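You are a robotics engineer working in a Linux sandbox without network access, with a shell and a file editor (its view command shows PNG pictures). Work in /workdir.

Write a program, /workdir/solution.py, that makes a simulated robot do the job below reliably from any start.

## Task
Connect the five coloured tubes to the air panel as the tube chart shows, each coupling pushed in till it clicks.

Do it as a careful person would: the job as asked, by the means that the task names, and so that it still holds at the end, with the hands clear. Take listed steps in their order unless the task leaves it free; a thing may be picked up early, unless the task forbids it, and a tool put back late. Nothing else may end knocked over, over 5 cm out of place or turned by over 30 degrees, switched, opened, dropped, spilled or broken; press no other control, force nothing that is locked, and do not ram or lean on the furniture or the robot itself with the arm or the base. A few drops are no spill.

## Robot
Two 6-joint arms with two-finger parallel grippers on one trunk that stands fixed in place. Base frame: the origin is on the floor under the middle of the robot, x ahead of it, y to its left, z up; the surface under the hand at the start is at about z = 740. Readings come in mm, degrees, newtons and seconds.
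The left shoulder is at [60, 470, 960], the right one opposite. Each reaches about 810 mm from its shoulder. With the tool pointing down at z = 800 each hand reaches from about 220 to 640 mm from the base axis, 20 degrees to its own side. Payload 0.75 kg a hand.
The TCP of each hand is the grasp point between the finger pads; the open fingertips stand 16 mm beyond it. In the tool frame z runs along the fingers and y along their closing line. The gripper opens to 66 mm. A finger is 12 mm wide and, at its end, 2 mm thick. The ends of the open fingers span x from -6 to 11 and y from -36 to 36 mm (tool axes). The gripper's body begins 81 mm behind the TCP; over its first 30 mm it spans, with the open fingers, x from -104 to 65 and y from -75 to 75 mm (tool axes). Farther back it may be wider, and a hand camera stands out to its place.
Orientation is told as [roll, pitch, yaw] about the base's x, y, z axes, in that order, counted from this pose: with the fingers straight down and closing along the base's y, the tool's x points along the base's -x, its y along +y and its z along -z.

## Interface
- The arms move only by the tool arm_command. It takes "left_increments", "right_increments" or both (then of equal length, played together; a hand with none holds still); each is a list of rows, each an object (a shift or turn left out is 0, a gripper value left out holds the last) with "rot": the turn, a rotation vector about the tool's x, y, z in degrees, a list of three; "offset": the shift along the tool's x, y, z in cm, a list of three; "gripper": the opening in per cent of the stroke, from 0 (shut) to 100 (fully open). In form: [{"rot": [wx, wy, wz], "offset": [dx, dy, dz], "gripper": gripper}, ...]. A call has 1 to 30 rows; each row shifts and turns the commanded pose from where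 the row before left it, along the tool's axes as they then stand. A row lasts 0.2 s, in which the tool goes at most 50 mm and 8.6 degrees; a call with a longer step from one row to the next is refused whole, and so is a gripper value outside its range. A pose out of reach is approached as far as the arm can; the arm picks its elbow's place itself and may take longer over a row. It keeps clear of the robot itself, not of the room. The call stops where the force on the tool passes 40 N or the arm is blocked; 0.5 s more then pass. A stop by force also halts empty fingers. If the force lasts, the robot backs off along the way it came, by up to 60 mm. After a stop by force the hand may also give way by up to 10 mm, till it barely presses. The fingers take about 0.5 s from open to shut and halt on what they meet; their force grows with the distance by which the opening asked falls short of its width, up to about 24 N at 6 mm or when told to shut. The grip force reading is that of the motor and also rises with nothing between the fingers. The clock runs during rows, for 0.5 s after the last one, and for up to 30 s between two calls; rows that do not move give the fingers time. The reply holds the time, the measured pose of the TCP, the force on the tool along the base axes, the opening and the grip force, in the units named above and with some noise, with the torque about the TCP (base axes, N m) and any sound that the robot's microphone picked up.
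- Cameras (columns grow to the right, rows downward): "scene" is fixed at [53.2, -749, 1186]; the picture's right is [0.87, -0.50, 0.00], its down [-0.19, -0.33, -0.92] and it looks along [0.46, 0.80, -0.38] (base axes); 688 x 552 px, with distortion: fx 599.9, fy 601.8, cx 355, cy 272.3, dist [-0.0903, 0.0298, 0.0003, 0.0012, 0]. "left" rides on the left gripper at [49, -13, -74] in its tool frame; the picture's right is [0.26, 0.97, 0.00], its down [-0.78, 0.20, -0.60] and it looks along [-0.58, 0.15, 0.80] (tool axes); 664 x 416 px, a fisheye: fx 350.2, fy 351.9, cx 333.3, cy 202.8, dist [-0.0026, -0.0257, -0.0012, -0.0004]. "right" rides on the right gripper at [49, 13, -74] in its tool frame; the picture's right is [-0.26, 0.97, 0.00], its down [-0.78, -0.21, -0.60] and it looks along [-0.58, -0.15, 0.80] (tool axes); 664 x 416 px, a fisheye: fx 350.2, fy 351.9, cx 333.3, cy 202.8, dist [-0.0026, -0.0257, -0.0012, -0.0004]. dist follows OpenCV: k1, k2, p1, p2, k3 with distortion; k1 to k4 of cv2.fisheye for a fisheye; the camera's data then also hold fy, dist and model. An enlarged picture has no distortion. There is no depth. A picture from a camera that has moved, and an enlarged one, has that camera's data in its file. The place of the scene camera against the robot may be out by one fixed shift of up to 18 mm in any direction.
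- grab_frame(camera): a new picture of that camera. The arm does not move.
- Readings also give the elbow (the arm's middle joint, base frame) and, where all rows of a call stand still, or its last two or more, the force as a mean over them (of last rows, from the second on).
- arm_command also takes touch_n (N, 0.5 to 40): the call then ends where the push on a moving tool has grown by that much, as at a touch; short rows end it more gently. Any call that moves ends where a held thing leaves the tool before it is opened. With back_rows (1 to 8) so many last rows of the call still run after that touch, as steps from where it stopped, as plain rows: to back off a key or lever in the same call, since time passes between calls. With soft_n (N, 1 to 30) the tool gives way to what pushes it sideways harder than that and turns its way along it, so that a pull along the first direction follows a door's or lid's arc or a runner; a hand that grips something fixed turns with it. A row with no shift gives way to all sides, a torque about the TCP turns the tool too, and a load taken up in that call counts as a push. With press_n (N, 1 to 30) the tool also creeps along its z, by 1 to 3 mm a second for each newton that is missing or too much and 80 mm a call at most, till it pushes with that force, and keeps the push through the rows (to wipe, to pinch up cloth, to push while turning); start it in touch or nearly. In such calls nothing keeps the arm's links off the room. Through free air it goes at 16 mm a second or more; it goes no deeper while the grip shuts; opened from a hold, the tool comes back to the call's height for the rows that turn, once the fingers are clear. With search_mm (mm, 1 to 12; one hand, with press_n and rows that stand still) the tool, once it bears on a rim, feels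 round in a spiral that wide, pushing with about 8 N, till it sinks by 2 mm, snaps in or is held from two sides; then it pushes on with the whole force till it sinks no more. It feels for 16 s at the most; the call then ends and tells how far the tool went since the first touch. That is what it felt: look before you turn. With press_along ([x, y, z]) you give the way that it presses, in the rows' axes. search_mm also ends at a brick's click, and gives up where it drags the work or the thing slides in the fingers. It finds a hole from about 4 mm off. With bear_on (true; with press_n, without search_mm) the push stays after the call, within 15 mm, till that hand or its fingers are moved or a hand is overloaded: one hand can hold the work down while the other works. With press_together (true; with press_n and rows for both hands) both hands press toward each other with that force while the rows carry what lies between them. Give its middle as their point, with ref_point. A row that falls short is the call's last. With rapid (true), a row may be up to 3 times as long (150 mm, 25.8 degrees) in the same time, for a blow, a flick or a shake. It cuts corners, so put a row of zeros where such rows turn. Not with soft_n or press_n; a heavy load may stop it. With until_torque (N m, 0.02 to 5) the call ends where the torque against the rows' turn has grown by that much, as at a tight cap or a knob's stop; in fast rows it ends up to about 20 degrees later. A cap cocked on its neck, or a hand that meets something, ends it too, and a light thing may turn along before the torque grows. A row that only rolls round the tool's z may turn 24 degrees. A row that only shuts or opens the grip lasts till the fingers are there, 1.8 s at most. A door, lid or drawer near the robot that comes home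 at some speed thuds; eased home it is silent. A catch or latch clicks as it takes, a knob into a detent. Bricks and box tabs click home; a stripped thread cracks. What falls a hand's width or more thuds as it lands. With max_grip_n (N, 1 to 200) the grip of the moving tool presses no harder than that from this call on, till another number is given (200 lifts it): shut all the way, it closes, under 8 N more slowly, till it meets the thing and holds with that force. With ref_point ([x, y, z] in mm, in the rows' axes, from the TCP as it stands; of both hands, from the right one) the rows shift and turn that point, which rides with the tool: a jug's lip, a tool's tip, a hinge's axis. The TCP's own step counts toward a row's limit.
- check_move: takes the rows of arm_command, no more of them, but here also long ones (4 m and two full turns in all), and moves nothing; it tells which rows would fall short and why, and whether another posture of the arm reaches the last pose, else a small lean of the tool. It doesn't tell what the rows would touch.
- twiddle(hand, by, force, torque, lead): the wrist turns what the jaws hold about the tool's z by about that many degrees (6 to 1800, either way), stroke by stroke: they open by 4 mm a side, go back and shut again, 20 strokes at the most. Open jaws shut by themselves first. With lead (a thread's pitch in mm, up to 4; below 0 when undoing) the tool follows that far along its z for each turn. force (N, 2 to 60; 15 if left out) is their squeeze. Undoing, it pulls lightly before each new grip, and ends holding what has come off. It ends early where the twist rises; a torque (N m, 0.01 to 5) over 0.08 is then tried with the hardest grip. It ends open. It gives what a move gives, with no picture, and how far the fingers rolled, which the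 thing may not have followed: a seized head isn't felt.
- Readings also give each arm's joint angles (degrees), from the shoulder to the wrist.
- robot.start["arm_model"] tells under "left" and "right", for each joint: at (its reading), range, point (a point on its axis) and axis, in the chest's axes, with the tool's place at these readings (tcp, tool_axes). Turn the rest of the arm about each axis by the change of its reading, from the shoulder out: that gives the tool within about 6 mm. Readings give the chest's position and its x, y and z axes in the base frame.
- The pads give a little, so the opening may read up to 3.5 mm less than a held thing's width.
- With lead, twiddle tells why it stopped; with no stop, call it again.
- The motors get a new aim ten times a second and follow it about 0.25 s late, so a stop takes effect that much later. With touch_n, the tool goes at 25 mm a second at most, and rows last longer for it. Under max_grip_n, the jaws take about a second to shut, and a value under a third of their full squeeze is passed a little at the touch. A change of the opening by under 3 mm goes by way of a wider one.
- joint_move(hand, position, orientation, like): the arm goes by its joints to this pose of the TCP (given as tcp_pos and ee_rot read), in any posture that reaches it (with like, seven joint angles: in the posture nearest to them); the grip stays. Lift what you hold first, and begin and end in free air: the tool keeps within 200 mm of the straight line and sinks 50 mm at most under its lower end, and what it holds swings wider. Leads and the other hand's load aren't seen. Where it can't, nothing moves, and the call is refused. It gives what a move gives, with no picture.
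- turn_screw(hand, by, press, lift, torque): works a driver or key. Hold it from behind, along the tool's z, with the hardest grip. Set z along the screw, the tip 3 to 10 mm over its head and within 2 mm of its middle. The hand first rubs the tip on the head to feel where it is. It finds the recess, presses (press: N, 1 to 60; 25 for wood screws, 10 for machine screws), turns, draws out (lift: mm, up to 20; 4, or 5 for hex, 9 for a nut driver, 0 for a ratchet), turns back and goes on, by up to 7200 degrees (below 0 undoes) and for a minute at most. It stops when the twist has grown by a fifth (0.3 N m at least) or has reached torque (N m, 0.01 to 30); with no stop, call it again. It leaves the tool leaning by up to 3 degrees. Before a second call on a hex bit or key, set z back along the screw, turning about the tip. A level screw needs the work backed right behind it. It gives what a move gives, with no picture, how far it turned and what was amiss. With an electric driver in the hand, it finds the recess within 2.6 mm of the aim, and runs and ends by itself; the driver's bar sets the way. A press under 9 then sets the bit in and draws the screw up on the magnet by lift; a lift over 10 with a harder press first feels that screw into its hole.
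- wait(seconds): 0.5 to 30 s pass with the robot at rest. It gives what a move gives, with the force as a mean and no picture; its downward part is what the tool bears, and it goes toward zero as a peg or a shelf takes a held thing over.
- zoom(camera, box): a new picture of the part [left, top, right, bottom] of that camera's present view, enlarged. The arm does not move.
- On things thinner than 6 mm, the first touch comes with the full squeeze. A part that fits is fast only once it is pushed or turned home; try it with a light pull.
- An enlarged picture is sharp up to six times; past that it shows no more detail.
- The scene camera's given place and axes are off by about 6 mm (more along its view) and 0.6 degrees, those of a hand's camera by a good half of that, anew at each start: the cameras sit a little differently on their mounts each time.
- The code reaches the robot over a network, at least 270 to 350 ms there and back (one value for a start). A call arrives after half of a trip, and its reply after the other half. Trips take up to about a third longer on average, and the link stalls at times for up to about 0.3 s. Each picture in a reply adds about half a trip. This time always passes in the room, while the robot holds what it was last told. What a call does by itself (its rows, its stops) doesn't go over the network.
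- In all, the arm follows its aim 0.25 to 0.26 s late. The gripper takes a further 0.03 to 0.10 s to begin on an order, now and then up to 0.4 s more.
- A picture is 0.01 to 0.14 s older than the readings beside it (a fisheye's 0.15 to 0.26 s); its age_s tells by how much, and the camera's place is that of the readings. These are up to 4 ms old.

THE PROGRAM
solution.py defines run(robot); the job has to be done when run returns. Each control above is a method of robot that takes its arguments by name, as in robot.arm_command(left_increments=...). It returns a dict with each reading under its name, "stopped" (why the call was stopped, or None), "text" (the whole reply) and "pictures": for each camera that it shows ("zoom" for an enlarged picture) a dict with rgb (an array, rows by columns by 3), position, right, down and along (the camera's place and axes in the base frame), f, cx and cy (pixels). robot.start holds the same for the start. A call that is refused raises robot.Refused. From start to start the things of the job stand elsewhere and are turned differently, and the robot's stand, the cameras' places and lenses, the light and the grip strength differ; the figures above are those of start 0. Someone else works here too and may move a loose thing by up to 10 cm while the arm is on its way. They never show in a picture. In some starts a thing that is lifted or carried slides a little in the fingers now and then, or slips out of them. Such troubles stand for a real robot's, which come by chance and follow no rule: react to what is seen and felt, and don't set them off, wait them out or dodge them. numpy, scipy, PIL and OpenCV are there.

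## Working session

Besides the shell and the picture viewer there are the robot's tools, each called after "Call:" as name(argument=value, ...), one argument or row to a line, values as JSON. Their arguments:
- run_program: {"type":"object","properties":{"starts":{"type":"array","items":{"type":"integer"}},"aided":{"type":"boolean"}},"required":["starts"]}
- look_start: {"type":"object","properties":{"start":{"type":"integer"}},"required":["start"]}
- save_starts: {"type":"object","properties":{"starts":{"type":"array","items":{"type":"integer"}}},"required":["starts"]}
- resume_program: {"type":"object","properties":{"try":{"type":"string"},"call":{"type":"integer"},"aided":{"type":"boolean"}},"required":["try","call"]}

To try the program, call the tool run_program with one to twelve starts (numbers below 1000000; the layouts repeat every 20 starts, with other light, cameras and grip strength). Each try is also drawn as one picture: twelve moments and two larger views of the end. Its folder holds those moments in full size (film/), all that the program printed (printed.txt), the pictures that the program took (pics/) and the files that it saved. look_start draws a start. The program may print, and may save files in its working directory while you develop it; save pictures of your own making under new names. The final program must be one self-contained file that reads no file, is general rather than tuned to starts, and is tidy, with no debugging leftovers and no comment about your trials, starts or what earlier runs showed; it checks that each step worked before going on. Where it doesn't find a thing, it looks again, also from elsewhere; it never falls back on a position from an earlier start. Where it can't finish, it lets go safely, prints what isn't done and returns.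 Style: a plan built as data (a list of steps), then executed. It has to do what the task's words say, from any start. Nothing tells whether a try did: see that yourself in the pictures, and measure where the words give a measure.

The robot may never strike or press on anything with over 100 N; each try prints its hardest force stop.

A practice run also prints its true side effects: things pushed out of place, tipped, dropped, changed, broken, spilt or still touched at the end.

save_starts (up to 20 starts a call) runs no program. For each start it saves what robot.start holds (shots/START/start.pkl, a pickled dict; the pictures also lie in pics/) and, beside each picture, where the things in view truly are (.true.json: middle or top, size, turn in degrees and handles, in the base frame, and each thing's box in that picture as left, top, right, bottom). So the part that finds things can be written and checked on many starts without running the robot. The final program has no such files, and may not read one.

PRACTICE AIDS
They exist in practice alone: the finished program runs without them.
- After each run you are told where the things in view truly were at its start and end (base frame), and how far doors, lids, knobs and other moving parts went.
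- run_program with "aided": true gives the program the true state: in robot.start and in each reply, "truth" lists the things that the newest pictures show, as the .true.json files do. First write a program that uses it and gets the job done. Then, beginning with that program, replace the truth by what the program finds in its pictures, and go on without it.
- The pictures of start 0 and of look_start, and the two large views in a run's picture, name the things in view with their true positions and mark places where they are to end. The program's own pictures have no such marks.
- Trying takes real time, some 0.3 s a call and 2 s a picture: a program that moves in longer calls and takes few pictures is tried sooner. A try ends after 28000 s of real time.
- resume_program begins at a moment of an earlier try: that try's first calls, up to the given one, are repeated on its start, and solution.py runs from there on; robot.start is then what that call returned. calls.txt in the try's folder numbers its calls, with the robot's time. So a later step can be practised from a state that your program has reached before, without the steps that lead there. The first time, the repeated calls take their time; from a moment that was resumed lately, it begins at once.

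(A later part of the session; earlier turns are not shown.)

```bash
cd /workdir; ls; wc -l src/*.py; cat dev/build.sh; cat src/00_head.py src/10_picture.py
```

```text
dbg.txt
dev
pics
runs
shots
solution.py
src
start0
v
  172 src/00_head.py
  129 src/10_picture.py
  152 src/20_panel.py
  228 src/30_coupling.py
  296 src/40_arm.py
  272 src/45_plan.py
  501 src/50_job.py
 1750 total
#!/bin/bash
cd /workdir
if [ "$1" = final ]; then cat src/[0-5]*.py | grep -v '# DEV$' > solution.py; else cat src/[0-4]*.py dev/rec.py src/5*.py > solution.py; fi
python3 -c "import ast;ast.parse(open('solution.py').read())" && wc -l solution.py
"""Connect the five coloured tubes to the air panel as its tube chart shows.

The panel is found in the pictures and then serves as a calibration target for both arms and
their cameras. Each coupling is found on the table, gripped by its body, measured in the
fingers, lined up with its port and pushed in till it clicks. Lengths are in mm.
"""
import heapq
import math
from collections import Counter, namedtuple
from functools import cache, cached_property
from itertools import count, permutations, product

import cv2
import numpy as np
from scipy.spatial.transform import Rotation

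# The panel's modules with their ports, from left to right, and the tube chart.
MODULES = [("DRYER", "IN", "OUT"), ("AIR", "OUT"), ("FILTER", "IN", "OUT"),
           ("MIXER", "IN", "OUT"), ("METER", "IN", "OUT"), ("COUNTER", "IN")]
CHART = {"blue": ("AIR OUT", "DRYER IN"),
         "yellow": ("DRYER OUT", "FILTER IN"),
         "green": ("FILTER OUT", "METER IN"),
         "red": ("METER OUT", "MIXER IN"),
         "black": ("MIXER OUT", "COUNTER IN")}
PORTS = [f"{name} {way}" for name, *ways in MODULES for way in ways]

# The panel's own frame: origin on the table under the middle of its front, x into it, y left.
TABLE_Z = 740.0
PORT_PITCH, PORT_HEIGHT, RING_OUTER, RING_INNER = 55.0, 40.0, 10.4, 5.45
PANEL_HEIGHT, PANEL_DEPTH, PANEL_HALF = 68.2, 100.0, 296.0
BORDERS = PORT_PITCH * (len(PORTS) / 2 - np.cumsum([0] + [len(m) - 1 for m in MODULES]))
FRAME_GAP, FRAME_HEIGHTS, FRAME_ON_TOP, NAME_STRIP = 2.3, (19.4, 63.6), 4.0, (25.0, 47.2)

# A coupling along its axis, from its middle toward its nose: (from, radius, to, radius, coloured).
TIP, SHOULDER, BODY_RADIUS = 24.5, 11.5, 7.9
PROFILE = [(-60.0, 3.0, -24.5, 3.0, True), (-24.5, 4.1, -16.5, 4.75, False),
           (-16.5, 5.85, -13.3, BODY_RADIUS, True), (-13.3, BODY_RADIUS, 11.0, BODY_RADIUS, True),
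           (11.0, BODY_RADIUS, SHOULDER, 7.4, True), (SHOULDER, 4.0, TIP, 4.0, False)]
SEATED, STANDOFF = 12.5, 55.0
# A tube's length between its couplings, and the width of the U that it springs into when loose
# and when plugged in at one end.
TUBE_LENGTH, U_WIDTH, LANDING = 300.0, 80.0, 112.0
# The hue and chroma of the coloured tubes.
TINTS = {"red": (2.0, 0.58), "yellow": (49.0, 0.62), "green": (132.0, 0.42), "blue": (219.0, 0.6)}

# A finger in the tool's axes, from its tip back: (z, front x, back x, inner y, outer y beside the opening).
FINGER = np.array([(16, -0.5, 9.5, 0, 1.5), (-32, -21, 22, 4.5, 21), (-46, -27, 28, 5.5, 21), (-60, -27, 28, 6, 21)])
PAD = np.array([4.3, 0.0, 8.0])
STROKE, NARROW = 66.0, 26.0
SIDES = {"left": 1, "right": -1}
# Heights of the hand: to carry a tethered end, to pass over the panel, and with a whole tube
# hanging from it, where its free end stands on the table and where it clears everything.
TETHERED_Z, CLEAR_Z, STANDING_Z, HANGING_Z = 815.0, 880.0, 975.0, 1070.0
X, Y, Z = np.eye(3)
DOWN = np.diag([-1.0, 1.0, -1.0])


class Setback(Exception):
    """A step did not work out; it may be tried anew."""


# ---------------------------------------------------------------- geometry

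def unit(v):
    return v / (np.linalg.norm(v, axis=-1, keepdims=True) + 1e-12)


def turn(vector):
    return cv2.Rodrigues(np.asarray(vector, float))[0]


def turn_of(matrix):
    return Rotation.from_matrix(matrix).as_rotvec()


def level(angle):
    return np.array([math.cos(angle), math.sin(angle), 0.0])


def heading(axis):
    return math.atan2(axis[1], axis[0])


class Pose(namedtuple("Pose", "p R")):
    """A place and three axes (the columns of R)."""

    def __matmul__(self, other):
        return Pose(self.at(other.p), self.R @ other.R)

    def at(self, local):
        return self.p + np.asarray(local, float) @ self.R.T

    def local(self, points):
        return (np.asarray(points, float) - self.p) @ self.R

    def inverse(self):
        return Pose(-self.p @ self.R, self.R.T)

    def shifted(self, by):
        return Pose(self.p + by, self.R)

    def at_height(self, z):
        return Pose(np.r_[self.p[:2], z], self.R)

    def moved(self, twist, pivot):
        R = turn(twist[3:])
        return Pose(pivot + R @ (self.p - pivot) + twist[:3], R @ self.R)

    def angle_to(self, other):
        return float(np.linalg.norm(turn_of(other.R @ self.R.T)))

    def toward(self, other, share):
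        return Pose(self.p + share * (other.p - self.p), turn(share * turn_of(other.R @ self.R.T)) @ self.R)


def along(place, axis):
    """The pose whose x runs along the axis and whose y is level."""
    left = unit(np.cross(Z, axis))
    return Pose(np.asarray(place, float), np.array([axis, left, np.cross(axis, left)]).T)


def tool_axes(lean, roll=0.0):
    """The hand over a level x axis: leaning back, then rolled about that axis (degrees)."""
    return turn(X * math.radians(roll)) @ turn(-Y * math.radians(lean)) @ DOWN


def ports_of(colour):
    return sorted(PORTS.index(name) for name in CHART[colour])


def colour_of(port):
    return next(colour for colour in CHART if port in ports_of(colour))


def port_place(port):
    return np.array([0.0, ((len(PORTS) - 1) / 2 - port) * PORT_PITCH, PORT_HEIGHT])


def cheapest(choices):
    """The (cost, thing) with the least cost; (inf, None) if there is none."""
    return min(choices, key=lambda choice: choice[0], default=(np.inf, None))


def lattice(*ranges):
    """All combinations of the values, one to a row."""
    return np.stack(np.meshgrid(*ranges, indexing="ij"), -1).reshape(-1, len(ranges)).astype(float)


def finger_at(z):
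    return [np.interp(-z, -FINGER[:, 0], column) for column in FINGER.T[1:]]


def intrusion(points, opening):
    """How deep points (tool axes) lie within the hand's outline; below 0 they are clear of it."""
    x, y, z = points.T
    front, back, _, outer = finger_at(z)
    front, back = np.where(z < -82, -112, front), np.where(z < -60, 62, back)
    half = np.where(z < -60, 75, opening / 2 + outer)
    return np.min([x - front, back - x, half - np.abs(y), FINGER[0, 0] - z], axis=0)


def fit(misses, x, sigma, weight=1.0, softs=(8, 4, 2, 2)):
    """Robust least squares with a prior of that spread about zero; gives x, its information, the misses."""
    prior = np.diag(1 / np.asarray(sigma, float) ** 2)
    for soft in softs:
        r = misses(x)
        J = np.array([(misses(x + d) - r) / d.max() for d in np.diag(sigma) / 100]).T
        w = weight / (1 + (r / soft) ** 2)
        information = J.T @ (J * w[:, None]) + prior
        x = x - np.linalg.solve(information, J.T @ (w * r) + prior @ x)
    return x, information, misses(x)


# ---------------------------------------------------------------- pictures

class Picture:
    """A picture with its lens and its camera's pose (axes: right, down, along)."""

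    def __init__(self, data):
        axes = np.array([data["right"], data["down"], data["along"]], float).T
        self.pose = Pose(np.array(data["position"], float), Rotation.from_matrix(axes).as_matrix())
        self.f = np.array([data["f"], data.get("fy", data["f"])], float)
        self.c = np.array([data["cx"], data["cy"]], float)
        self.model = data.get("model")
        self.dist = np.array(data.get("dist", np.zeros(5)), float)
        self.rgb = cv2.GaussianBlur(np.asarray(data["rgb"], np.float32), (0, 0), 0.6 if self.model else 1.4)
        self.size = np.array(self.rgb.shape[1::-1])
        self.hidden = np.zeros(self.rgb.shape[:2], bool)

    def project(self, points, pose=None):
        x, y, z = np.moveaxis((pose or self.pose).local(points), -1, 0)
        k = self.dist
        if self.model == "fisheye":
            r = np.hypot(x, y) + 1e-9
            t = np.minimum(np.arctan2(r, z), 1.45)
            t2 = t * t
            s = t * (1 + t2 * (k[0] + t2 * (k[1] + t2 * (k[2] + t2 * k[3])))) / r
            u, v = x * s, y * s
        else:
            x, y = x / np.maximum(z, 1e-3), y / np.maximum(z, 1e-3)
            r2 = np.minimum(x * x + y * y, 1.5)
            s = 1 + r2 * (k[0] + r2 * (k[1] + r2 * k[4]))
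            u = x * s + 2 * k[2] * x * y + k[3] * (r2 + 2 * x * x)
            v = y * s + k[2] * (r2 + 2 * y * y) + 2 * k[3] * x * y
        return np.stack([u, v], -1) * self.f + self.c

    def shows(self, points, margin=0):
        uv = self.project(points)
        ahead = unit(self.pose.local(points))[..., 2] > 0.55
        return ahead & (uv > margin).all(-1) & (uv < self.size - 1 - margin).all(-1)

    def scale(self, points):
        """Pixels per mm at these points."""
        return self.f[0] / np.linalg.norm(points - self.pose.p, axis=-1)

    def hide_fingers(self, tool, opening):
        """Mark the pixels that the hand's own fingers cover."""
        depths, margin = np.arange(16.5, -75, -4.0), 0.5
        mask = np.zeros(self.hidden.shape, np.uint8)
        for side in (-1, 1):
            slices = [[(x, side * (opening / 2 + y), z) for x in (front - margin, back + margin) for y in (inner - margin, outer + margin)]
                      for z, front, back, inner, outer in zip(depths, *finger_at(depths))]
            corners = np.clip(self.project(tool.at(slices)), -9000, 9000).round().astype(np.int32)
            for near, far in zip(corners[:-1], corners[1:]):
                cv2.fillConvexPoly(mask, cv2.convexHull(np.r_[near, far]), 1)
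        self.hidden = mask > 0

    @cached_property
    def grey(self):
        return np.log(self.rgb.mean(2) + 10)

    @cached_property
    def yellowness(self):
        r, g, b = np.moveaxis(self.rgb, 2, 0)
        return (np.minimum(r, g) - b) / (r + g + b + 60)

    def white(self):
        """The colour of the table and the panel in this picture."""
        pixels = self.rgb[::4, ::4][~self.hidden[::4, ::4]]
        top, low = pixels.max(1), pixels.min(1)
        plain = pixels[(top - low < 0.3 * top) & (low > 0.45 * np.percentile(low, 90))]
        return np.median(plain if len(plain) else pixels, axis=0) + 1

    @cached_property
    def colours(self):
        """How much each pixel looks like each tube, from 0 to 1, and how dark it is; NaN where the view is blocked."""
        hue, saturation, value = np.moveaxis(cv2.cvtColor(self.rgb / self.white(), cv2.COLOR_RGB2HSV), 2, 0)
        chroma = saturation * value / (value + 0.15)
        like = {name: ramp(chroma / full, 0.25, 0.75) * ramp(np.abs((hue - own + 180) % 360 - 180), 34, 20)
                for name, (own, full) in TINTS.items()}
        coarse = (100 * np.where(self.hidden, 1, np.clip(value, 0.7, 1.5))[::8, ::8]).astype(np.uint8)
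        light = cv2.resize(cv2.medianBlur(coarse, min(round(self.f[0] / 50), 20) * 2 + 1), value.shape[::-1]) / 100
        like["black"] = ramp(value / light, 0.68, 0.4) * ramp(chroma, 0.38, 0.22)
        like["dark"] = 1.4 * ramp(value / light, 1.1, 0.1) * ramp(chroma, 0.55, 0.25)
        return {name: np.where(self.hidden, np.nan, image).astype(np.float32) for name, image in like.items()}


def ramp(value, zero, one):
    return np.clip((value - zero) / (one - zero), 0, 1)


def sample(image, pixels):
    """The image's values at these pixels; NaN outside it."""
    flat = np.asarray(pixels, np.float32).reshape(-1, 2)
    grid = np.pad(flat, ((0, -len(flat) % 1024), (0, 0))).reshape(-1, 1024, 2)
    out = cv2.remap(image, grid, None, cv2.INTER_LINEAR, borderMode=cv2.BORDER_CONSTANT, borderValue=(np.nan,) * 4)
    return out.reshape(-1, *image.shape[2:])[:len(flat)].reshape(pixels.shape[:-1] + image.shape[2:])


def peak(response):
    """Each row's highest peak: its place, counted from the row's middle, and its height."""
    r = np.nan_to_num(response, nan=-9.0)
    rows, k = np.arange(len(r)), 1 + r[:, 1:-1].argmax(1)
    a, b, c = r[rows, k - 1], r[rows, k], r[rows, k + 1]
    real = (b >= a) & (b >= c) & (a > -9) & (c > -9)
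    fraction = np.clip(0.5 * (c - a) / np.maximum(2 * b - a - c, 1e-6), -0.5, 0.5)
    return k + fraction - (r.shape[1] - 1) / 2, np.where(real, b, 0)


def cross_sections(picture, image, points, tangents, normals):
    """Profiles of the image across model edges, with the pixels, directions and steps they run on."""
    uv = picture.project(points)
    run = picture.project(points + 0.5 * tangents) - uv
    across = unit(run)[:, ::-1] * [1, -1]
    scale = 2 * ((picture.project(points + 0.5 * normals) - uv) * across).sum(1)
    across *= np.sign(scale)[:, None]
    step = np.maximum(0.25 * np.abs(scale), 0.5)
    at = uv[:, None] + (across * step[:, None])[:, None] * np.arange(-20, 21)[:, None]
    profiles = sum(sample(image, at + side * run[:, None]) for side in (-1, 0, 1)) / 3
    return profiles, uv, across, step, np.clip(np.linalg.norm(run, axis=1) / 1.25, 0, 1)


def fall(profiles):
    """How much the profiles drop at each place; four places are lost at each end."""
    return (profiles[:, 2:-6] - profiles[:, 6:-2] + 0.5 * (profiles[:, 3:-5] - profiles[:, 5:-3])) / 1.5


def nearest_edges(response, step, limit):
    offsets = np.abs(np.arange(response.shape[1]) - response.shape[1] // 2)
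    return peak(np.where(offsets * step[:, None] > (np.maximum(limit, 1.5) + step)[:, None], np.nan, response))
```

```bash
cd /workdir; cat src/20_panel.py
```

```text
# ---------------------------------------------------------------- the panel

RING, LINE, STRIP = range(3)
Fix = namedtuple("Fix", "pose pivot information marks rings")


def panel_marks():
    """Points on the panel's printed edges: place, normal in the face, the face's normal, kind."""
    marks = []
    for port in range(len(PORTS)):
        for radius, sign, number in ((RING_OUTER, 1, 28), (RING_INNER, -1, 12)):
            for angle in np.linspace(0, 2 * np.pi, number, endpoint=False):
                out = Y * math.cos(angle) + Z * math.sin(angle)
                marks.append((port_place(port) + radius * out, sign * out, -X, RING))
    for left, right in zip(BORDERS[:-1] - FRAME_GAP, BORDERS[1:] + FRAME_GAP):
        for y in np.arange(left - 4, right + 3, -5.0):
            marks += [([0, y, z], Z, -X, LINE) for z in FRAME_HEIGHTS]
            marks += [([x, y, PANEL_HEIGHT], out, Z, STRIP) for x, out in zip(NAME_STRIP, (-X, X))]
            marks.append(([FRAME_ON_TOP, y, PANEL_HEIGHT], X, Z, LINE))
        for y, out in ((left, Y), (right, -Y)):
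            marks += [([0, y, z], out, -X, LINE) for z in np.arange(22, 60, 4.0)]
            marks += [([x, y + 0.4 * out[1], PANEL_HEIGHT], out, Z, STRIP) for x in np.arange(28, 46, 3.0)]
    return [np.array(column) for column in zip(*marks)]


MARKS = panel_marks()


def spot_panel(picture):
    """The best place for the panel in an overview, by its name strips and rings: (score, pose)."""
    cell = 2.5

    def band(image, start, end, axis):
        width = max(1, round((end - start) / cell))
        mean = cv2.blur(image, (width, 1) if axis else (1, width), borderType=cv2.BORDER_REPLICATE)
        return np.roll(mean, -round((start + end) / 2 / cell), axis)

    def beside(image, y):
        return np.roll(image, -round(y / cell), 1)

    grey, yellow = picture.grey, picture.yellowness
    grid = np.stack(np.meshgrid(np.arange(350, 800, cell), np.arange(-700, 700, cell), [TABLE_Z], indexing="ij"), -1)[:, :, 0]
    half, rim, best = BORDERS[0], round((BORDERS[0] + 60) / cell), (-np.inf, None)
    for yaw in np.radians(np.arange(-18, 18.1, 1.5)):
        floor = grid @ turn(Z * yaw).T
        top = np.nan_to_num(sample(grey, picture.project(floor + Z * PANEL_HEIGHT)))
        strip = band(top, NAME_STRIP[0] + 1, NAME_STRIP[1] - 1, 0)
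        dark = ramp(np.minimum(band(top, 0, 24, 0), band(top, 49, 56, 0)) - strip, 0, 0.35)
        gap = ramp(strip - np.maximum(band(strip, 4, 10, 1), band(strip, -10, -4, 1)), 0, 0.3)
        front = band(np.nan_to_num(sample(yellow, picture.project(floor + Z * PORT_HEIGHT))), -10, 10, 0)
        ring = ramp(band(front, -10, 10, 1) - np.maximum(band(front, 15, 35, 1), band(front, -35, -15, 1)), 0, 0.06)
        gap, ring = cv2.dilate(gap, np.ones((1, 3))), cv2.dilate(ring, np.ones((3, 3)))
        score = 10 * band(dark, -half, half, 1) - band(dark, half + 5, half + 60, 1) - band(dark, -half - 60, -half - 5, 1)
        score += sum(beside(gap, y) for y in BORDERS[1:-1])
        score += sum(beside(ring, port_place(i)[1]) * (1 if 0 <= i < len(PORTS) else -1) for i in range(-1, len(PORTS) + 1))
        score, floor = score[:-25, rim:-rim], floor[:-25, rim:-rim]
        at = np.unravel_index(score.argmax(), score.shape)
        if score[at] > best[0]:
            best = (float(score[at]), Pose(floor[at], turn(Z * yaw)))
    return best


def spot_ring(picture, panel, port, reach):
    """The best match for a ring within reach of that port's place: (how good, its pixel). NaN if the port faces away."""
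    sight = unit(panel.at(port_place(port)) - picture.pose.p)
    if sight @ panel.R[:, 0] < 0.5 or sight @ picture.pose.R[:, 2] < 0.55:
        return np.nan, None
    radius = np.hypot(*np.meshgrid(*[np.arange(-15, 16)] * 2))
    template = ((radius > RING_INNER) & (radius < RING_OUTER)).astype(np.float32)
    side, up = np.meshgrid(*[np.arange(-reach - 15, reach + 16)] * 2)
    pixels = picture.project(panel.at(port_place(port) + side[..., None] * Y + up[..., None] * Z))
    patch = np.nan_to_num(sample(picture.yellowness, pixels))
    match = cv2.matchTemplate(patch, template, cv2.TM_CCOEFF_NORMED)
    match *= cv2.matchTemplate(patch, template, cv2.TM_CCOEFF) > 5
    v, u = np.unravel_index(match.argmax(), match.shape)
    return match[v, u], pixels[v + 15, u + 15]


def miscount(picture, panel):
    """By how many ports the camera is farther left than its pose says, and by what margin of evidence.

    The row of rings ends with the panel, and the name strip is broken between the modules."""
    ports, rings, breaks = np.arange(-5, len(PORTS) + 5), [], []
    grey = np.where(picture.hidden, np.nan, picture.grey).astype(np.float32)
    for port in ports:
        around = panel.at(port_place(port) + lattice([0], (-11, 0, 11), (-11, 0, 11)))
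        in_view = picture.shows(around).all() and np.isfinite(sample(grey, picture.project(around))).all()
        rings.append(2 * ramp(spot_ring(picture, panel, port, 4)[0], 0.4, 0.7) - 1 if in_view else 0)
        strip = panel.at(lattice(np.arange(24, 49), port_place(port - 0.5)[1] + np.arange(-12, 13), [PANEL_HEIGHT]))
        darkest = sample(grey, picture.project(strip)).reshape(25, 25).min(0)
        gap = darkest[9:16].max() - np.maximum(darkest[:7].min(), darkest[-7:].min())
        breaks.append(2 * ramp(gap, 0.2, 0.45) - 1 if picture.shows(strip).all() and picture.scale(strip[0]) > 1 else 0)
    rings, breaks, scores = np.nan_to_num(rings), np.nan_to_num(breaks), []
    for offset in range(-4, 5):
        real = ports - offset
        at_border = np.isin([port_place(port - 0.5)[1] for port in real], BORDERS[1:-1])
        scores.append((rings @ ((real >= 0) & (real < len(PORTS))) + 0.5 * breaks @ at_border, offset))
    (second, _), (best, offset) = sorted(scores)[-2:]
    dbg("   rings", rings, "breaks", breaks)  # DEV
    return offset, best - second


def fix_on_panel(picture, panel, pivot, shift, tilt, reach=0):
    """The camera's pose as the panel's marks give it, or None. shift and tilt: how far it may be off."""
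    start, x = picture.pose, np.zeros(6)
    sigma = np.repeat([shift, math.radians(tilt)], 3)

    def settle(x, points, targets, across, noise, weight=1.0, softs=(8, 4, 2, 2)):
        def misses(x):
            return ((picture.project(points, start.moved(x, pivot)) - targets) * across).sum(1) / noise
        result = fit(misses, x, sigma, weight, softs)
        picture.pose = start.moved(result[0], pivot)
        return result

    try:
        for span in (reach, min(reach, 12)) if reach else ():
            matches = [spot_ring(picture, panel, port, span) for port in range(len(PORTS))]
            rings = [(panel.at(port_place(port)), pixel) for port, (match, pixel) in enumerate(matches) if match > 0.65]
            if rings:
                points, targets = (np.repeat(column, 2, axis=0) for column in zip(*rings))
                across = np.tile(np.eye(2), (len(rings), 1))
                x = settle(x, points, targets, across, 0.7 * picture.scale(points), softs=(1e3, 20, 8, 4, 2))[0]
        points, normals, faces, kinds = panel.at(MARKS[0]), MARKS[1] @ panel.R.T, MARKS[2] @ panel.R.T, MARKS[3]
        keep = picture.shows(points) & ((unit(picture.pose.p - points) * faces).sum(1) > 0.3)
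        if keep.sum() < 15:
            return None
        points, normals, faces, kinds = points[keep], normals[keep], faces[keep], kinds[keep]
        image = np.dstack([picture.grey, picture.yellowness])
        image[picture.hidden] = np.nan
        for span in (3.0, 2.5, 2.0, 1.5, 1.0, 1.0):
            profiles, uv, across, step, weight = cross_sections(picture, image, points, np.cross(normals, faces), normals)
            grey, light = profiles[..., 0], np.exp(profiles[..., 0])
            response = np.choose(kinds[:, None], [
                fall(profiles[..., 1]) / 0.045,
                (np.minimum(grey[:, :-8], grey[:, 8:]) - grey[:, 4:-4]) / 0.12,
                -fall(light) / (0.25 * np.nan_to_num(light).max(1, keepdims=True) + 1)])
            scale = picture.scale(points)
            where, height = nearest_edges(response, step, span * scale * np.where(kinds == LINE, 0.7, 1))
            use = height > 0.5
            if use.sum() < 15:
                return None
            targets = uv + across * (where * step)[:, None]
            noise = span * np.maximum(0.2 * scale, 0.45)
            x, information, r = settle(x, points[use], targets[use], across[use], noise[use], weight[use])
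        good = np.abs(r) < 2
        if good.mean() < 0.75:
            return None
        return Fix(picture.pose, start.moved(x, pivot).at(start.local(pivot)), information, good.sum(), (good & (kinds[use] == RING)).sum())
    finally:
        picture.pose = start
```

```bash
cd /workdir; cat src/30_coupling.py src/40_arm.py
```

```text
# ---------------------------------------------------------------- the couplings

Coupling = namedtuple("Coupling", "place axis score")

# Where a coupling shows its colour and where it doesn't: (spots along and across it, radius there, coloured, weight).
PATTERN = [(lattice((-11, -7, -3, 1, 5, 8), (-5.5, 0, 5.5)), BODY_RADIUS, True, 3.0),
           (lattice((-21.5, -19.5), (-1.5, 0, 1.5)), 4.4, False, 1.5),
           (lattice((-27, -30, -33, -37), (0,)), 3.0, True, 2.0),
           (lattice((19, 22, 27, 33), (-1.5, 1.5)), 4.0, False, 1.5),
           (lattice((-10, -3, 4, 9), (-11, 11)), 0.0, False, 1.5),
           (lattice((-31, -25, 21, 26), (-7.5, 7.5)), 0.0, False, 1.0)]


def likeness(picture, colour, places, axes):
    """How well couplings of that colour at these places, pointing along these axes, match the picture: -1 to 1."""
    sight = picture.pose.p - places
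    near = unit(sight - axes * (sight * axes).sum(1, keepdims=True))
    side = np.cross(axes, near)
    total = 0.0
    for at, radius, coloured, weight in PATTERN:
        rise = np.sqrt(np.maximum(radius ** 2 - at[:, 1:] ** 2, 0))
        points = places[:, None] + axes[:, None] * at[:, :1] + side[:, None] * at[:, 1:] + near[:, None] * rise
        agreement = np.nan_to_num(2 * sample(picture.colours[colour], picture.project(points)) - 1).mean(1)
        total = total + weight * (agreement if coloured else -agreement)
    return total / sum(group[3] for group in PATTERN)


def match(picture, colour, pose):
    return float(likeness(picture, colour, pose.p[None], pose.R[None, :, 0])[0])


def shows_colour(eye, targets):
    """Whether the rays from the eye to the targets (a coupling's frame) first meet a coloured part."""
    depths = np.arange(-50, 50, 0.2)[:, None]
    points = targets[:, None] + unit(targets - eye)[:, None] * depths
    s, r = points[..., 0], np.hypot(points[..., 1], points[..., 2])
    hit = np.zeros(s.shape, int)
    for s0, r0, s1, r1, coloured in PROFILE:
        hit[(s >= s0) & (s < s1) & (r < r0 + (r1 - r0) * (s - s0) / (s1 - s0))] = 1 + coloured
    return hit[np.arange(len(hit)), (hit > 0).argmax(1)] == 2


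def outline(eye):
    """The edges of a coupling's colour as seen from the eye: points, tangents, normals out of the colour."""
    facing, points, tangents = math.atan2(eye[2], eye[1]), [], []
    for s, radius in ((-24.5, 3.0), (-24.5, 4.1), (-16.5, 4.75), (-16.5, 5.85), (-13.3, BODY_RADIUS), (11.2, 7.8)):
        for angle in facing + np.linspace(0, 2 * np.pi, round(5 * radius), endpoint=False):
            out = Y * math.cos(angle) + Z * math.sin(angle)
            points.append(X * s + radius * out)
            tangents.append(np.cross(X, out))
    for s0, r0, s1, r1, _ in [(-31.0, 3.0, -24.5, 3.0, True)] + PROFILE[1:4]:
        slope = (r1 - r0) / (s1 - s0)
        cosine = (r0 + slope * (eye[0] - s0)) / math.hypot(eye[1], eye[2])
        for angle in facing + math.acos(cosine) * np.array([-1, 1]) if abs(cosine) < 1 else ():
            out = Y * math.cos(angle) + Z * math.sin(angle)
            for s in np.arange(s0 + 1, s1 - 0.5, 1.3):
                points.append(X * s + (r0 + slope * (s - s0)) * out)
                tangents.append(unit(X + slope * out))
    points, tangents = np.array(points), np.array(tangents)
    normals = unit(np.cross(tangents, points - eye))
    inside, outside = (shows_colour(eye, points + side * 0.2 * normals) for side in (-1, 1))
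    edge = inside != outside
    return points[edge], tangents[edge], (normals * np.where(inside, 1, -1)[:, None])[edge]


def refine_coupling(pictures, colour, guess, expected, sigma):
    """Fit a coupling's outline to the pictures, from a guess and with a prior about the expected pose.

    sigma: the prior's spread along the expected pose's x, y, z and about its y and z.
    Gives the pose (x toward the nose) and the share of the outline in view that was found."""
    def posed(x):
        return expected @ Pose(x[:3], turn([0, x[3], x[4]]))

    def misses(x):
        return np.concatenate([((picture.project(posed(x).at(points)) - targets) * across).sum(1) / noise
                               for picture, points, targets, across, noise in edges])

    axis = guess.R[:, 0] @ expected.R
    swing = unit(np.cross(X, axis)) * math.acos(min(1, axis[0]))
    x = np.r_[expected.local(guess.p), swing[1:]]
    for stage, span in enumerate((3.0, 2.5, 2.0, 1.5, 1.0, 0.7, 0.7)):
        pose, edges, weights, in_view = posed(x), [], [], 0
        if stage % 3 == 0:
            outlines = [outline(pose.local(picture.pose.p)) for picture in pictures]
        for picture, (points, tangents, normals) in zip(pictures, outlines):
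            profiles, uv, across, step, weight = cross_sections(
                picture, picture.colours["dark" if colour == "black" else colour], pose.at(points), tangents @ pose.R.T, normals @ pose.R.T)
            scale, response = picture.scale(pose.at(points)), fall(profiles)
            where, height = nearest_edges(response, step, span * scale)
            clear = np.isfinite(response[:, response.shape[1] // 2])
            use = clear & (height > 0.15)
            targets, noise = uv + across * (where * step)[:, None], span * np.maximum(0.25 * scale, 0.6)
            edges.append((picture, points[use], targets[use], across[use], noise[use]))
            weights.append((weight * ramp(height, 0, 0.4))[use])
            in_view += clear.sum()
        if sum(map(len, weights)) < 12:
            return guess, 0.0
        x, _, r = fit(misses, x, sigma, np.concatenate(weights), (4, 2, 1.5))
    return posed(x), float((np.abs(r) < 2).sum() / max(in_view, 40))


def spot_couplings(picture, colour, panel):
    """The couplings of that colour that lie on the table in this picture, the likeliest first."""
    x, y = np.meshgrid(np.arange(-330, 120, 2.0), np.arange(-620, 620, 2.0), indexing="ij")
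    grid = panel.at(np.stack([x, y, np.full(x.shape, BODY_RADIUS)], -1))
    seen = ((x < 0) | (np.abs(y) > PANEL_HALF)) & in_plain_view(picture, grid)
    disc = cv2.getStructuringElement(cv2.MORPH_ELLIPSE, (7, 7)).astype(np.float32)
    top = np.nan_to_num(sample(picture.colours[colour], picture.project(grid))) * seen
    mass = cv2.filter2D(top, -1, disc / disc.sum())
    blob = mass - 0.9 * cv2.blur(top, (21, 21))
    peaks = np.argwhere((blob == cv2.dilate(blob, np.ones((7, 7)))) & (mass > 0.55) & (blob > 0.25))
    steps = lattice(np.arange(-17.5, 15.1, 2.5), (-3, 0, 3), np.radians(np.arange(0, 360, 10)))
    axes = np.c_[np.cos(steps[:, 2]), np.sin(steps[:, 2]), np.zeros(len(steps))]
    shifts = axes * steps[:, :1] + np.cross(Z, axes) * steps[:, 1:2]
    found = []
    for i, j in sorted(peaks, key=lambda at: -blob[tuple(at)])[:10]:
        scores = likeness(picture, colour, grid[i, j] + shifts, axes)
        best = scores.argmax()
        if scores[best] > 0.45:
            guess = along(grid[i, j] + shifts[best], axes[best])
            pose, share = refine_coupling([picture], colour, guess, guess, (5, 5, 2.0, 0.08, 0.2))
            score = match(picture, colour, pose)
            if score < scores[best] - 0.1:
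                pose, score = guess, scores[best]
            found.append(Coupling(pose.p, pose.R[:, 0], 0.7 * score + 0.3 * share))
    return distinct(found)


def in_plain_view(picture, points):
    steep = unit(picture.pose.p - points)[..., 2] > 0.35
    return picture.shows(points) & steep & (picture.scale(points) > 0.55)


def distinct(couplings):
    kept = []
    for coupling in sorted(couplings, key=lambda c: -c.score):
        if all(np.linalg.norm(coupling.place - other.place) > (42 if coupling.axis @ other.axis < -0.8 else 13) for other in kept):
            kept.append(coupling)
    return kept


def triangulate(first, second, colour, coupling):
    """The pose of a coupling that the first picture shows, with its height and slope from the second."""
    sight = unit(first.pose.p - coupling.place)
    steps = lattice(np.arange(-16, 70, 2.0), np.radians(np.arange(-40, 41, 5)))
    places = coupling.place + steps[:, :1] * sight
    axes = Rotation.from_rotvec(steps[:, 1:] * unit(np.cross(coupling.axis, sight))).apply(coupling.axis)
    scores = sum(likeness(picture, colour, places, axes) for picture in (first, second))
    scores -= 0.002 * np.abs(places[:, 2] - TABLE_Z - BODY_RADIUS) + 0.15 * np.abs(axes[:, 2])
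    guess = along(places[scores.argmax()], axes[scores.argmax()])
    return refine_coupling([first, second], colour, guess, guess, (5, 5, 5, 0.15, 0.2))


def in_fingers(place, axis):
    """The pose (tool axes) of a coupling that the flat fingers have closed on."""
    axis = unit(axis * [1, 0, 1])
    return Pose(place * [1, 0, 1], np.array([axis, Y, np.cross(axis, Y)]).T)


def find_held(picture, colour, held):
    """Where the coupling sits in the fingers (tool axes), and the share of its outline that was found."""
    expected = picture.tool @ held
    steps = lattice(np.arange(-16, 16.1, 2), np.arange(-8, 6.1, 2), np.radians(np.arange(-40, 41, 5)))
    places = expected.at(steps[:, :1] * X + steps[:, 1:2] * Z)
    axes = (np.cos(steps[:, 2:]) * X + np.sin(steps[:, 2:]) * Z) @ expected.R.T
    best = (likeness(picture, colour, places, axes) - np.abs(steps) @ [0.002, 0.01, 0.05]).argmax()
    moved = picture.tool @ in_fingers(picture.tool.local(places[best]), axes[best] @ picture.tool.R)
    fits = [refine_coupling([picture], colour, guess, guess, (4, 1.0, 2, 0.15, 0.02)) for guess in (expected, moved)]
    pose, share = fits[0] if fits[0][1] > fits[1][1] - 0.05 else fits[1]
    return picture.tool.inverse() @ pose, share


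def clutter(picture, colour, own):
    """An image of the tubes and couplings, less the own one: a list of (point, radius) along it.

    The rest of the own tube counts for little, as it does no harm to brush it aside."""
    mask = np.ones(picture.hidden.shape, np.float32)
    for point, radius in own:
        cv2.circle(mask, tuple(picture.project(point).round().astype(int).tolist()), round(radius * picture.scale(point)), 0, -1)
    images = {name: picture.colours[name] * (mask if name == colour else 1) for name in CHART}
    black = np.nan_to_num(images["black"]) ** 2
    for operation, radius in ((cv2.MORPH_CLOSE, 1.2), (cv2.MORPH_OPEN, 1.7)):
        disc = cv2.getStructuringElement(cv2.MORPH_ELLIPSE, (round(radius * picture.scale(own[0][0])) * 2 + 1,) * 2)
        images["black"] = black = cv2.morphologyEx(black, operation, disc)
    clear = np.where(picture.hidden, np.nan, 0).astype(np.float32)
    return clear + np.max([(image > 0.5) * np.float32(0.15 if name == colour else 1) for name, image in images.items()], axis=0)


def crowding(views, tool, opening):
    """How much of other things (mm^3) lies where the fingers are to go, by all of the (picture, clutter) views."""
    points = lattice(np.arange(-22, 23, 2), np.arange(-31, 32, 2), np.arange(-35, 14, 2))
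    points = points[intrusion(points, opening) > -1]
    filled = np.ones(len(points))
    for picture, image in views:
        filled = np.fmin(filled, sample(image, picture.project(tool.at(points))))
    beside = np.abs(points[:, 1])
    return float(8 * filled @ np.select([beside < BODY_RADIUS, beside < opening / 2 + 2], [1.0, 0.5], 0.1))


def bare_stretch(picture, panel, side):
    """How far out to that side the table shows nothing bulkier than a tube; None if it is not in view."""
    x, y = np.meshgrid(np.arange(-230, -20, 4.0), np.arange(330, 720, 4.0), indexing="ij")
    points = panel.at(np.stack([x, side * y, 0 * x], -1))
    pixels = sample(np.where(picture.hidden[..., None], np.nan, picture.rgb / picture.white()).astype(np.float32), picture.project(points))
    seen = picture.shows(points) & np.isfinite(pixels[..., 0])
    odd = seen & ((pixels.max(2) < 0.5) | (np.ptp(pixels, axis=2) > 0.22))
    bulky = cv2.morphologyEx(odd.astype(np.uint8), cv2.MORPH_OPEN, cv2.getStructuringElement(cv2.MORPH_ELLIPSE, (7, 7)),
                             borderType=cv2.BORDER_CONSTANT, borderValue=0)
    return float(y[0, bulky.any(0)].min(initial=y.max())) if seen[:, 25:].mean() > 0.3 else None


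def trace_tube(picture, colour, coupling):
    """Points 5 mm apart on a tube that lies on the table, from the coupling at that pose on."""
    start = coupling.at(-TIP * X) * [1, 1, 0] + Z * (TABLE_Z + 4)
    paths, angles, scores = start[None, None], np.array([heading(-coupling.R[:, 0])]), np.zeros(1)
    bends = np.radians([-18, -9, -4, 0, 4, 9, 18])
    for _ in range(33):
        angles = (angles[:, None] + bends).ravel()
        ways = np.c_[np.cos(angles), np.sin(angles), np.zeros(len(angles))]
        paths = np.repeat(paths, len(bends), axis=0)
        paths = np.concatenate([paths, paths[:, -1:] + 5 * ways[:, None]], axis=1)
        across = paths[:, -1:] + np.cross(Z, ways)[:, None] * np.array([-2, 0, 2])[:, None]
        on_tube = np.nan_to_num(sample(picture.colours[colour], picture.project(across))).mean(1)
        scores = (scores[:, None] - 2 * bends ** 2).ravel() + on_tube
        keep = np.argsort(-scores)[:150]
        paths, angles, scores = paths[keep], angles[keep], scores[keep]
    return paths[0]

# ---------------------------------------------------------------- the arms

class Chain:
    """An arm's kinematics, from the model that the robot gives."""

    def __init__(self, start, hand):
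        model = start["arm_model"][hand]
        chest = Pose(np.array(start["chest position"], float), np.array(start["chest axes"], float).T)
        self.joints = [i for i, axis in enumerate(model["axis"]) if np.linalg.norm(axis) > 0.5]
        self.zero = np.radians(model["at"])[self.joints]
        self.limits = np.radians(model["range"])[self.joints].T
        self.points = chest.at(model["point"])[self.joints]
        self.axes = unit(np.array(model["axis"], float)[self.joints] @ chest.R.T)
        self.tool = chest @ Pose(np.array(model["tcp"], float), Rotation.from_matrix(np.array(model["tool_axes"]).T).as_matrix())
        self.shoulder, elbow, wrist = self.points[[1, 2, 4]]
        self.upper, self.fore, self.hand = np.linalg.norm([elbow - self.shoulder, wrist - elbow, self.tool.p - wrist], axis=1)

    def forward(self, q):
        """The tool's pose and Jacobian."""
        R, t, points, axes = np.eye(3), np.zeros(3), [], []
        for point, axis, angle in zip(self.points, self.axes, q - self.zero):
            points.append(R @ point + t)
            axes.append(R @ axis)
            R = R @ turn(axis * angle)
            t = points[-1] - R @ point
        tool = Pose(t, R) @ self.tool
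        return tool, np.vstack([np.cross(axes, tool.p - np.array(points)).T, np.transpose(axes)])

    def inverse(self, pose, q):
        """The joint angles, near q, that come closest to the pose."""
        lever = np.repeat([1.0, 200.0], 3)
        for _ in range(40):
            tool, J = self.forward(q)
            miss = np.r_[pose.p - tool.p, turn_of(pose.R @ tool.R.T)] * lever
            if np.abs(miss).max() < 0.02:
                break
            J = J * lever[:, None]
            step = np.linalg.solve(J.T @ J + 25 * np.eye(6), J.T @ miss)
            q = np.clip(q + step * min(1, 0.3 / np.abs(step).max()), *self.limits)
        return q

    def within_reach(self, pose):
        """The pose, drawn toward the shoulder on its level if it lies too far out."""
        out = pose.p - self.hand * pose.R[:, 2] - self.shoulder
        longest = math.sqrt((self.upper + self.fore - 10) ** 2 - out[2] ** 2)
        return pose.shifted(out * [1, 1, 0] * min(0, longest / math.hypot(*out[:2]) - 1))

    def strain(self, pose):
        """0 for an easy pose, growing as the elbow or the wrist gets straight; infinite out of reach."""
        wrist = pose.p - self.hand * pose.R[:, 2]
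        span = np.linalg.norm(wrist - self.shoulder)
        spare = self.upper + self.fore - span
        if spare < 12 or span < 230:
            return np.inf
        out = (wrist - self.shoulder) / span
        angle = math.acos((self.upper ** 2 + span ** 2 - self.fore ** 2) / (2 * self.upper * span))
        elbow = self.shoulder + self.upper * (out * math.cos(angle) + unit(Z - out * out[2]) * math.sin(angle))
        forearm = unit(wrist - elbow)
        bend = math.degrees(math.acos(min(1, forearm @ pose.R[:, 2])))
        if bend > 118 or np.cross(forearm, pose.R[:, 2]) @ np.cross(Z, out) < 0.17:
            return np.inf
        return float(2 * ramp(spare, 45, 12) ** 2 + 2 * ramp(bend, 30, 10) ** 2)


class Arm:
    """Moves one hand to true poses: it allows for the joints' offsets and for their friction."""

    # Spread of the unknowns: joint offsets, sag of shoulder and elbow, shift and turn of the camera.
    SPREAD = np.r_[np.radians([1, 1, 1, 3, 3, 3, 0.3, 0.3]), 3, 3, 3, np.radians([0.4, 0.4, 0.4])]
    STIFFNESS = np.array([65, 260, 280, 70, 145, 20]) * 1e3

    def __init__(self, robot, hand):
        self.robot, self.hand, self.side = robot, hand, SIDES[hand]
        self.chain = Chain(robot.start, hand)
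        self.mount = self.chain.tool.inverse() @ Picture(robot.start["pictures"][hand]).pose
        self.errors = np.zeros(len(self.SPREAD))
        self.band = np.radians([0.25, 0.8, 0.5, 0.5, 0.4, 0.35])
        self.play = np.zeros(6)
        self.parked = False
        self.take(robot.start)
        self.aim = self.chain.forward(self.q)[0]

    def take(self, reply):
        angles = Rotation.from_euler("xyz", reply[self.hand + "_ee_rot"], degrees=True)
        pose = Pose(np.array(reply[self.hand + "_tcp_pos"], float), angles.as_matrix() @ DOWN)
        self.q = self.chain.inverse(pose, np.radians(reply[self.hand + "_joint angles"])[self.chain.joints])
        self.width = reply[self.hand + "_grip_width"]
        self.force = np.array(reply[self.hand + "_contact_force"], float)
        self.squeeze = reply[self.hand + "_grasp_force"]  # DEV

    def offsets(self, q, errors):
        levers = self.chain.forward(q)[1][2, 1:3] / 300
        return errors[:6] + np.r_[0, errors[6:8] * levers, 0, 0, 0]

    def tool_at(self, q, errors):
        return self.chain.forward(q + self.offsets(q, errors))[0]

    def lens(self, errors):
        """The camera's pose in the tool's frame."""
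        return self.mount.moved(errors[8:], self.mount.p)

    @property
    def pose(self):
        return self.tool_at(self.q, self.errors)

    def command(self, aims, opening=None):
        """One call that leads the commanded pose through these aims. Gives what was heard."""
        rows = []
        for aim in aims:
            parts = math.ceil(max(np.linalg.norm(aim.p - self.aim.p) / 49, self.aim.angle_to(aim) / 0.148, 0.1))
            for part in range(parts):
                goal = self.aim.toward(aim, 1 / (parts - part))
                change, self.aim = self.aim.inverse() @ goal, goal
                rows.append({"offset": (change.p / 10).tolist(), "rot": np.degrees(turn_of(change.R)).tolist()})
        if opening is not None:
            rows[0]["gripper"] = 100 * opening / STROKE
        reply = self.robot.arm_command(**{self.hand + "_increments": rows[:30]})
        self.take(reply)
        self.parked = False
        if reply["stopped"]:
            self.play, self.aim = np.zeros(6), self.chain.forward(self.q)[0]
            raise Setback(f"the {self.hand} arm stopped: {reply['stopped']}")
        return str(reply.get("heard") or "")

    def go(self, *targets, step=30.0, opening=None):
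        """Move through the targets on straight lines."""
        for target in map(self.chain.within_reach, targets):
            start = self.pose
            parts = math.ceil(max(np.linalg.norm(target.p - start.p) / step, start.angle_to(target) / 0.085, 0.1))
            poses = [start.toward(target, (k + 1) / parts) for k in range(parts)]
            for first in range(0, parts, 26):
                self.follow(poses[first:first + 26], opening)

    def follow(self, poses, opening):
        """One call through these poses. A joint is led by its friction band, the way that it moves."""
        first, q, stuck, play, aims = self.q, self.q, self.q, self.play, []
        for pose in poses:
            offsets = self.offsets(q, self.errors)
            q = self.chain.inverse(pose, q + offsets) - offsets
            moves = np.abs(q - stuck) > np.radians(0.06)
            play, stuck = np.where(moves, np.sign(q - stuck), play), np.where(moves, q, stuck)
            aims.append(self.chain.forward(q + play * self.band)[0])
        self.aim = self.chain.forward(first + self.play * self.band)[0]
        self.command(aims, opening)
        turned = (self.play * play < -0.9) & (np.abs(q - first) > np.radians(2)) & (np.abs(q - self.q) < np.radians(1))
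        self.band = np.clip(self.band + 0.2 * turned * play * (q - self.q), np.radians(0.1), np.radians(1.3))
        self.play, self.aim = play, self.chain.forward(self.q + play * self.band)[0]

    def nudge(self, twist):
        """Shift and turn the commanded pose, whether or not the hand can follow. Gives what was heard."""
        aim = self.aim.moved(twist, self.aim.p)
        return self.command([self.aim.toward(aim, 0.5), aim])

    def relax(self):
        """Take the push of the nudges off."""
        here = self.chain.forward(self.q)[0]
        self.command([self.aim.toward(here, share) for share in (0.25, 0.5, 0.75, 1)])
        self.play = np.zeros(6)

    def give(self, direction):
        """The nudge that makes the soft joints push with one newton in that direction."""
        J = self.chain.forward(self.q)[1]
        return J @ (J[:3].T @ direction / self.STIFFNESS)

    def grip(self, opening):
        self.command([self.aim], opening)

    def over(self, target, height, opening=None):
        """Move to the target, crossing at that height or above."""
        stages = [pose.at_height(height) for pose in (self.pose, target) if pose.p[2] < height - 5]
        self.go(*stages, target, opening=opening)

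    def back_off(self, distance, opening=None):
        """Draw the hand back along its fingers."""
        self.go(self.pose.shifted(-distance * self.pose.R[:, 2]), step=12, opening=opening)

    def park(self):
        if not self.parked:
            self.over(Pose(np.array([330.0, self.side * 440, 1020]), DOWN), CLEAR_Z, STROKE)
            self.parked = True

    def look(self, at=None, span=0.0):
        """A picture from this hand with its camera's true pose; enlarged to span mm round a point, if given."""
        if at is None:
            data = self.robot.grab_frame(camera=self.hand)["pictures"][self.hand]
        else:
            whole = Picture(self.robot.start["pictures"][self.hand])
            whole.pose = self.pose @ self.lens(self.errors)
            half = min(span / 2 * whole.scale(at), whole.size[1] / 2 - 1)
            middle = np.clip(whole.project(at), half, whole.size - 1 - half)
            box = [round(v) for v in (*(middle - half), *(middle + half))]
            data = self.robot.zoom(camera=self.hand, box=box)["pictures"]["zoom"]
        picture = Picture(data)
        picture.q = self.chain.inverse(picture.pose @ self.mount.inverse(), self.q)
        picture.tool = self.tool_at(picture.q, self.errors)
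        picture.pose = picture.tool @ self.lens(self.errors)
        picture.hide_fingers(picture.tool, self.width)
        return picture


class Calibration:
    """The panel's pose and the arms' errors, fitted together to all camera fixes on the panel."""

    SPREAD = np.array([15, 15, 1.5, math.radians(2)])
    SCATTER = np.diag(np.repeat([0.3, math.radians(0.1)], 3) ** 2)

    def __init__(self, arms, panel):
        self.arms, self.first, self.panel, self.fixes = arms, panel, panel, []
        self.x = np.zeros(len(self.SPREAD) + len(arms) * len(Arm.SPREAD))

    def split(self, x):
        panel = self.first.moved(np.r_[x[:3], 0, 0, x[3]], self.first.p)
        return panel, dict(zip(self.arms, np.split(x[4:], len(self.arms))))

    def add(self, arm, q, fix):
        """Fit anew with this fix; one that disagrees with the others is left out. Gives whether it was kept."""
        whiten = np.linalg.cholesky(np.linalg.inv(np.linalg.inv(fix.information) + self.SCATTER)).T
        self.fixes.append((arm, q, self.panel.inverse() @ fix.pose, fix.pose.local(fix.pivot), whiten))
        spread = np.r_[self.SPREAD, np.tile(Arm.SPREAD, len(self.arms))]
        x, _, misses = fit(self.misses, self.x, spread, softs=(30, 6, 3))
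        dbg("   cal", np.sqrt((misses.reshape(-1, 6) ** 2).mean(1)))  # DEV
        if np.sqrt(np.mean(misses[-6:] ** 2)) > 4:
            self.fixes.pop()
            return False
        self.x, (self.panel, errors) = x, self.split(x)
        for each in self.arms:
            each.errors = errors[each]
        return True

    def misses(self, x):
        panel, errors = self.split(x)
        rows = []
        for arm, q, seen, pivot, whiten in self.fixes:
            model, seen = arm.tool_at(q, errors[arm]) @ arm.lens(errors[arm]), panel @ seen
            rows.append(whiten @ np.r_[model.at(pivot) - seen.at(pivot), turn_of(model.R @ seen.R.T)])
        return np.concatenate(rows)


class Plugging:
    """A hand that holds a coupling in line with its port. held: its pose in the fingers; seat: its pose once home."""

    def __init__(self, arm, held, seat):
        self.arm, self.held, self.seat, self.inward = arm, held, seat, seat.R[:, 0]

    def tool_at(self, depth):
        return self.seat.shifted((depth - SEATED) * self.inward) @ self.held.inverse()

    @property
    def depth(self):
        """How far the nose is in the port, if the coupling has not slid in the fingers."""
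        return SEATED + ((self.arm.pose @ self.held).p - self.seat.p) @ self.inward

    @property
    def resistance(self):
        return -self.arm.force @ self.inward

    def approach(self):
        """Bring the nose up to the port. Gives what the joints' friction reads as on the way."""
        self.arm.go(self.tool_at(-13), self.tool_at(-6), step=4)
        friction = self.resistance
        self.arm.go(self.tool_at(-2), step=4)
        return friction

    def push(self, friction):
        """Push along the port's axis, in steps that keep the soft arm on it. True if it clicked and holds."""
        arm = self.arm
        give, clicked, load = arm.give(self.inward), False, 0.0
        for _ in range(30):
            goal = self.tool_at(self.depth)
            amiss = np.r_[goal.p - arm.pose.p, 0.5 * turn_of(goal.R @ arm.pose.R.T)]
            resists = self.depth > 2 or load > 2
            heard = arm.nudge(0.8 * amiss + np.r_[1.2 * self.inward, 0, 0, 0] + 1.2 * resists * give)
            clicked, load = "snap" in heard or "click" in heard, self.resistance - friction
            PUSH.append(f"{self.depth:.1f}/{load:.0f}({(arm.pose.p - self.tool_at(self.depth).p)[1]:.1f},{(arm.pose.p - self.tool_at(self.depth).p)[2]:.1f})")  # DEV
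            if clicked or load > 22 or self.depth > SEATED + 5 or (load > 7.5 and self.depth < 3.5):
                break
        dbg("  push", clicked, " ".join(PUSH)); PUSH.clear()  # DEV
        deep = self.depth > SEATED - 4
        arm.relax()
        if deep and self.withstands([7] if clicked else [3.5] * 4):
            return True
        arm.go(self.tool_at(-8), step=3)
        return False

    def withstands(self, pulls):
        """Whether the coupling stays in while the pull grows by these steps (N)."""
        start, give = self.depth, self.arm.give(self.inward)
        for pull in pulls:
            self.arm.nudge(-pull * give)
            if self.depth < start - 2.5:
                break
        holds = self.depth >= start - 2.5
        dbg("  pull", self.depth - start, self.resistance)  # DEV
        self.arm.relax()
        return holds
```

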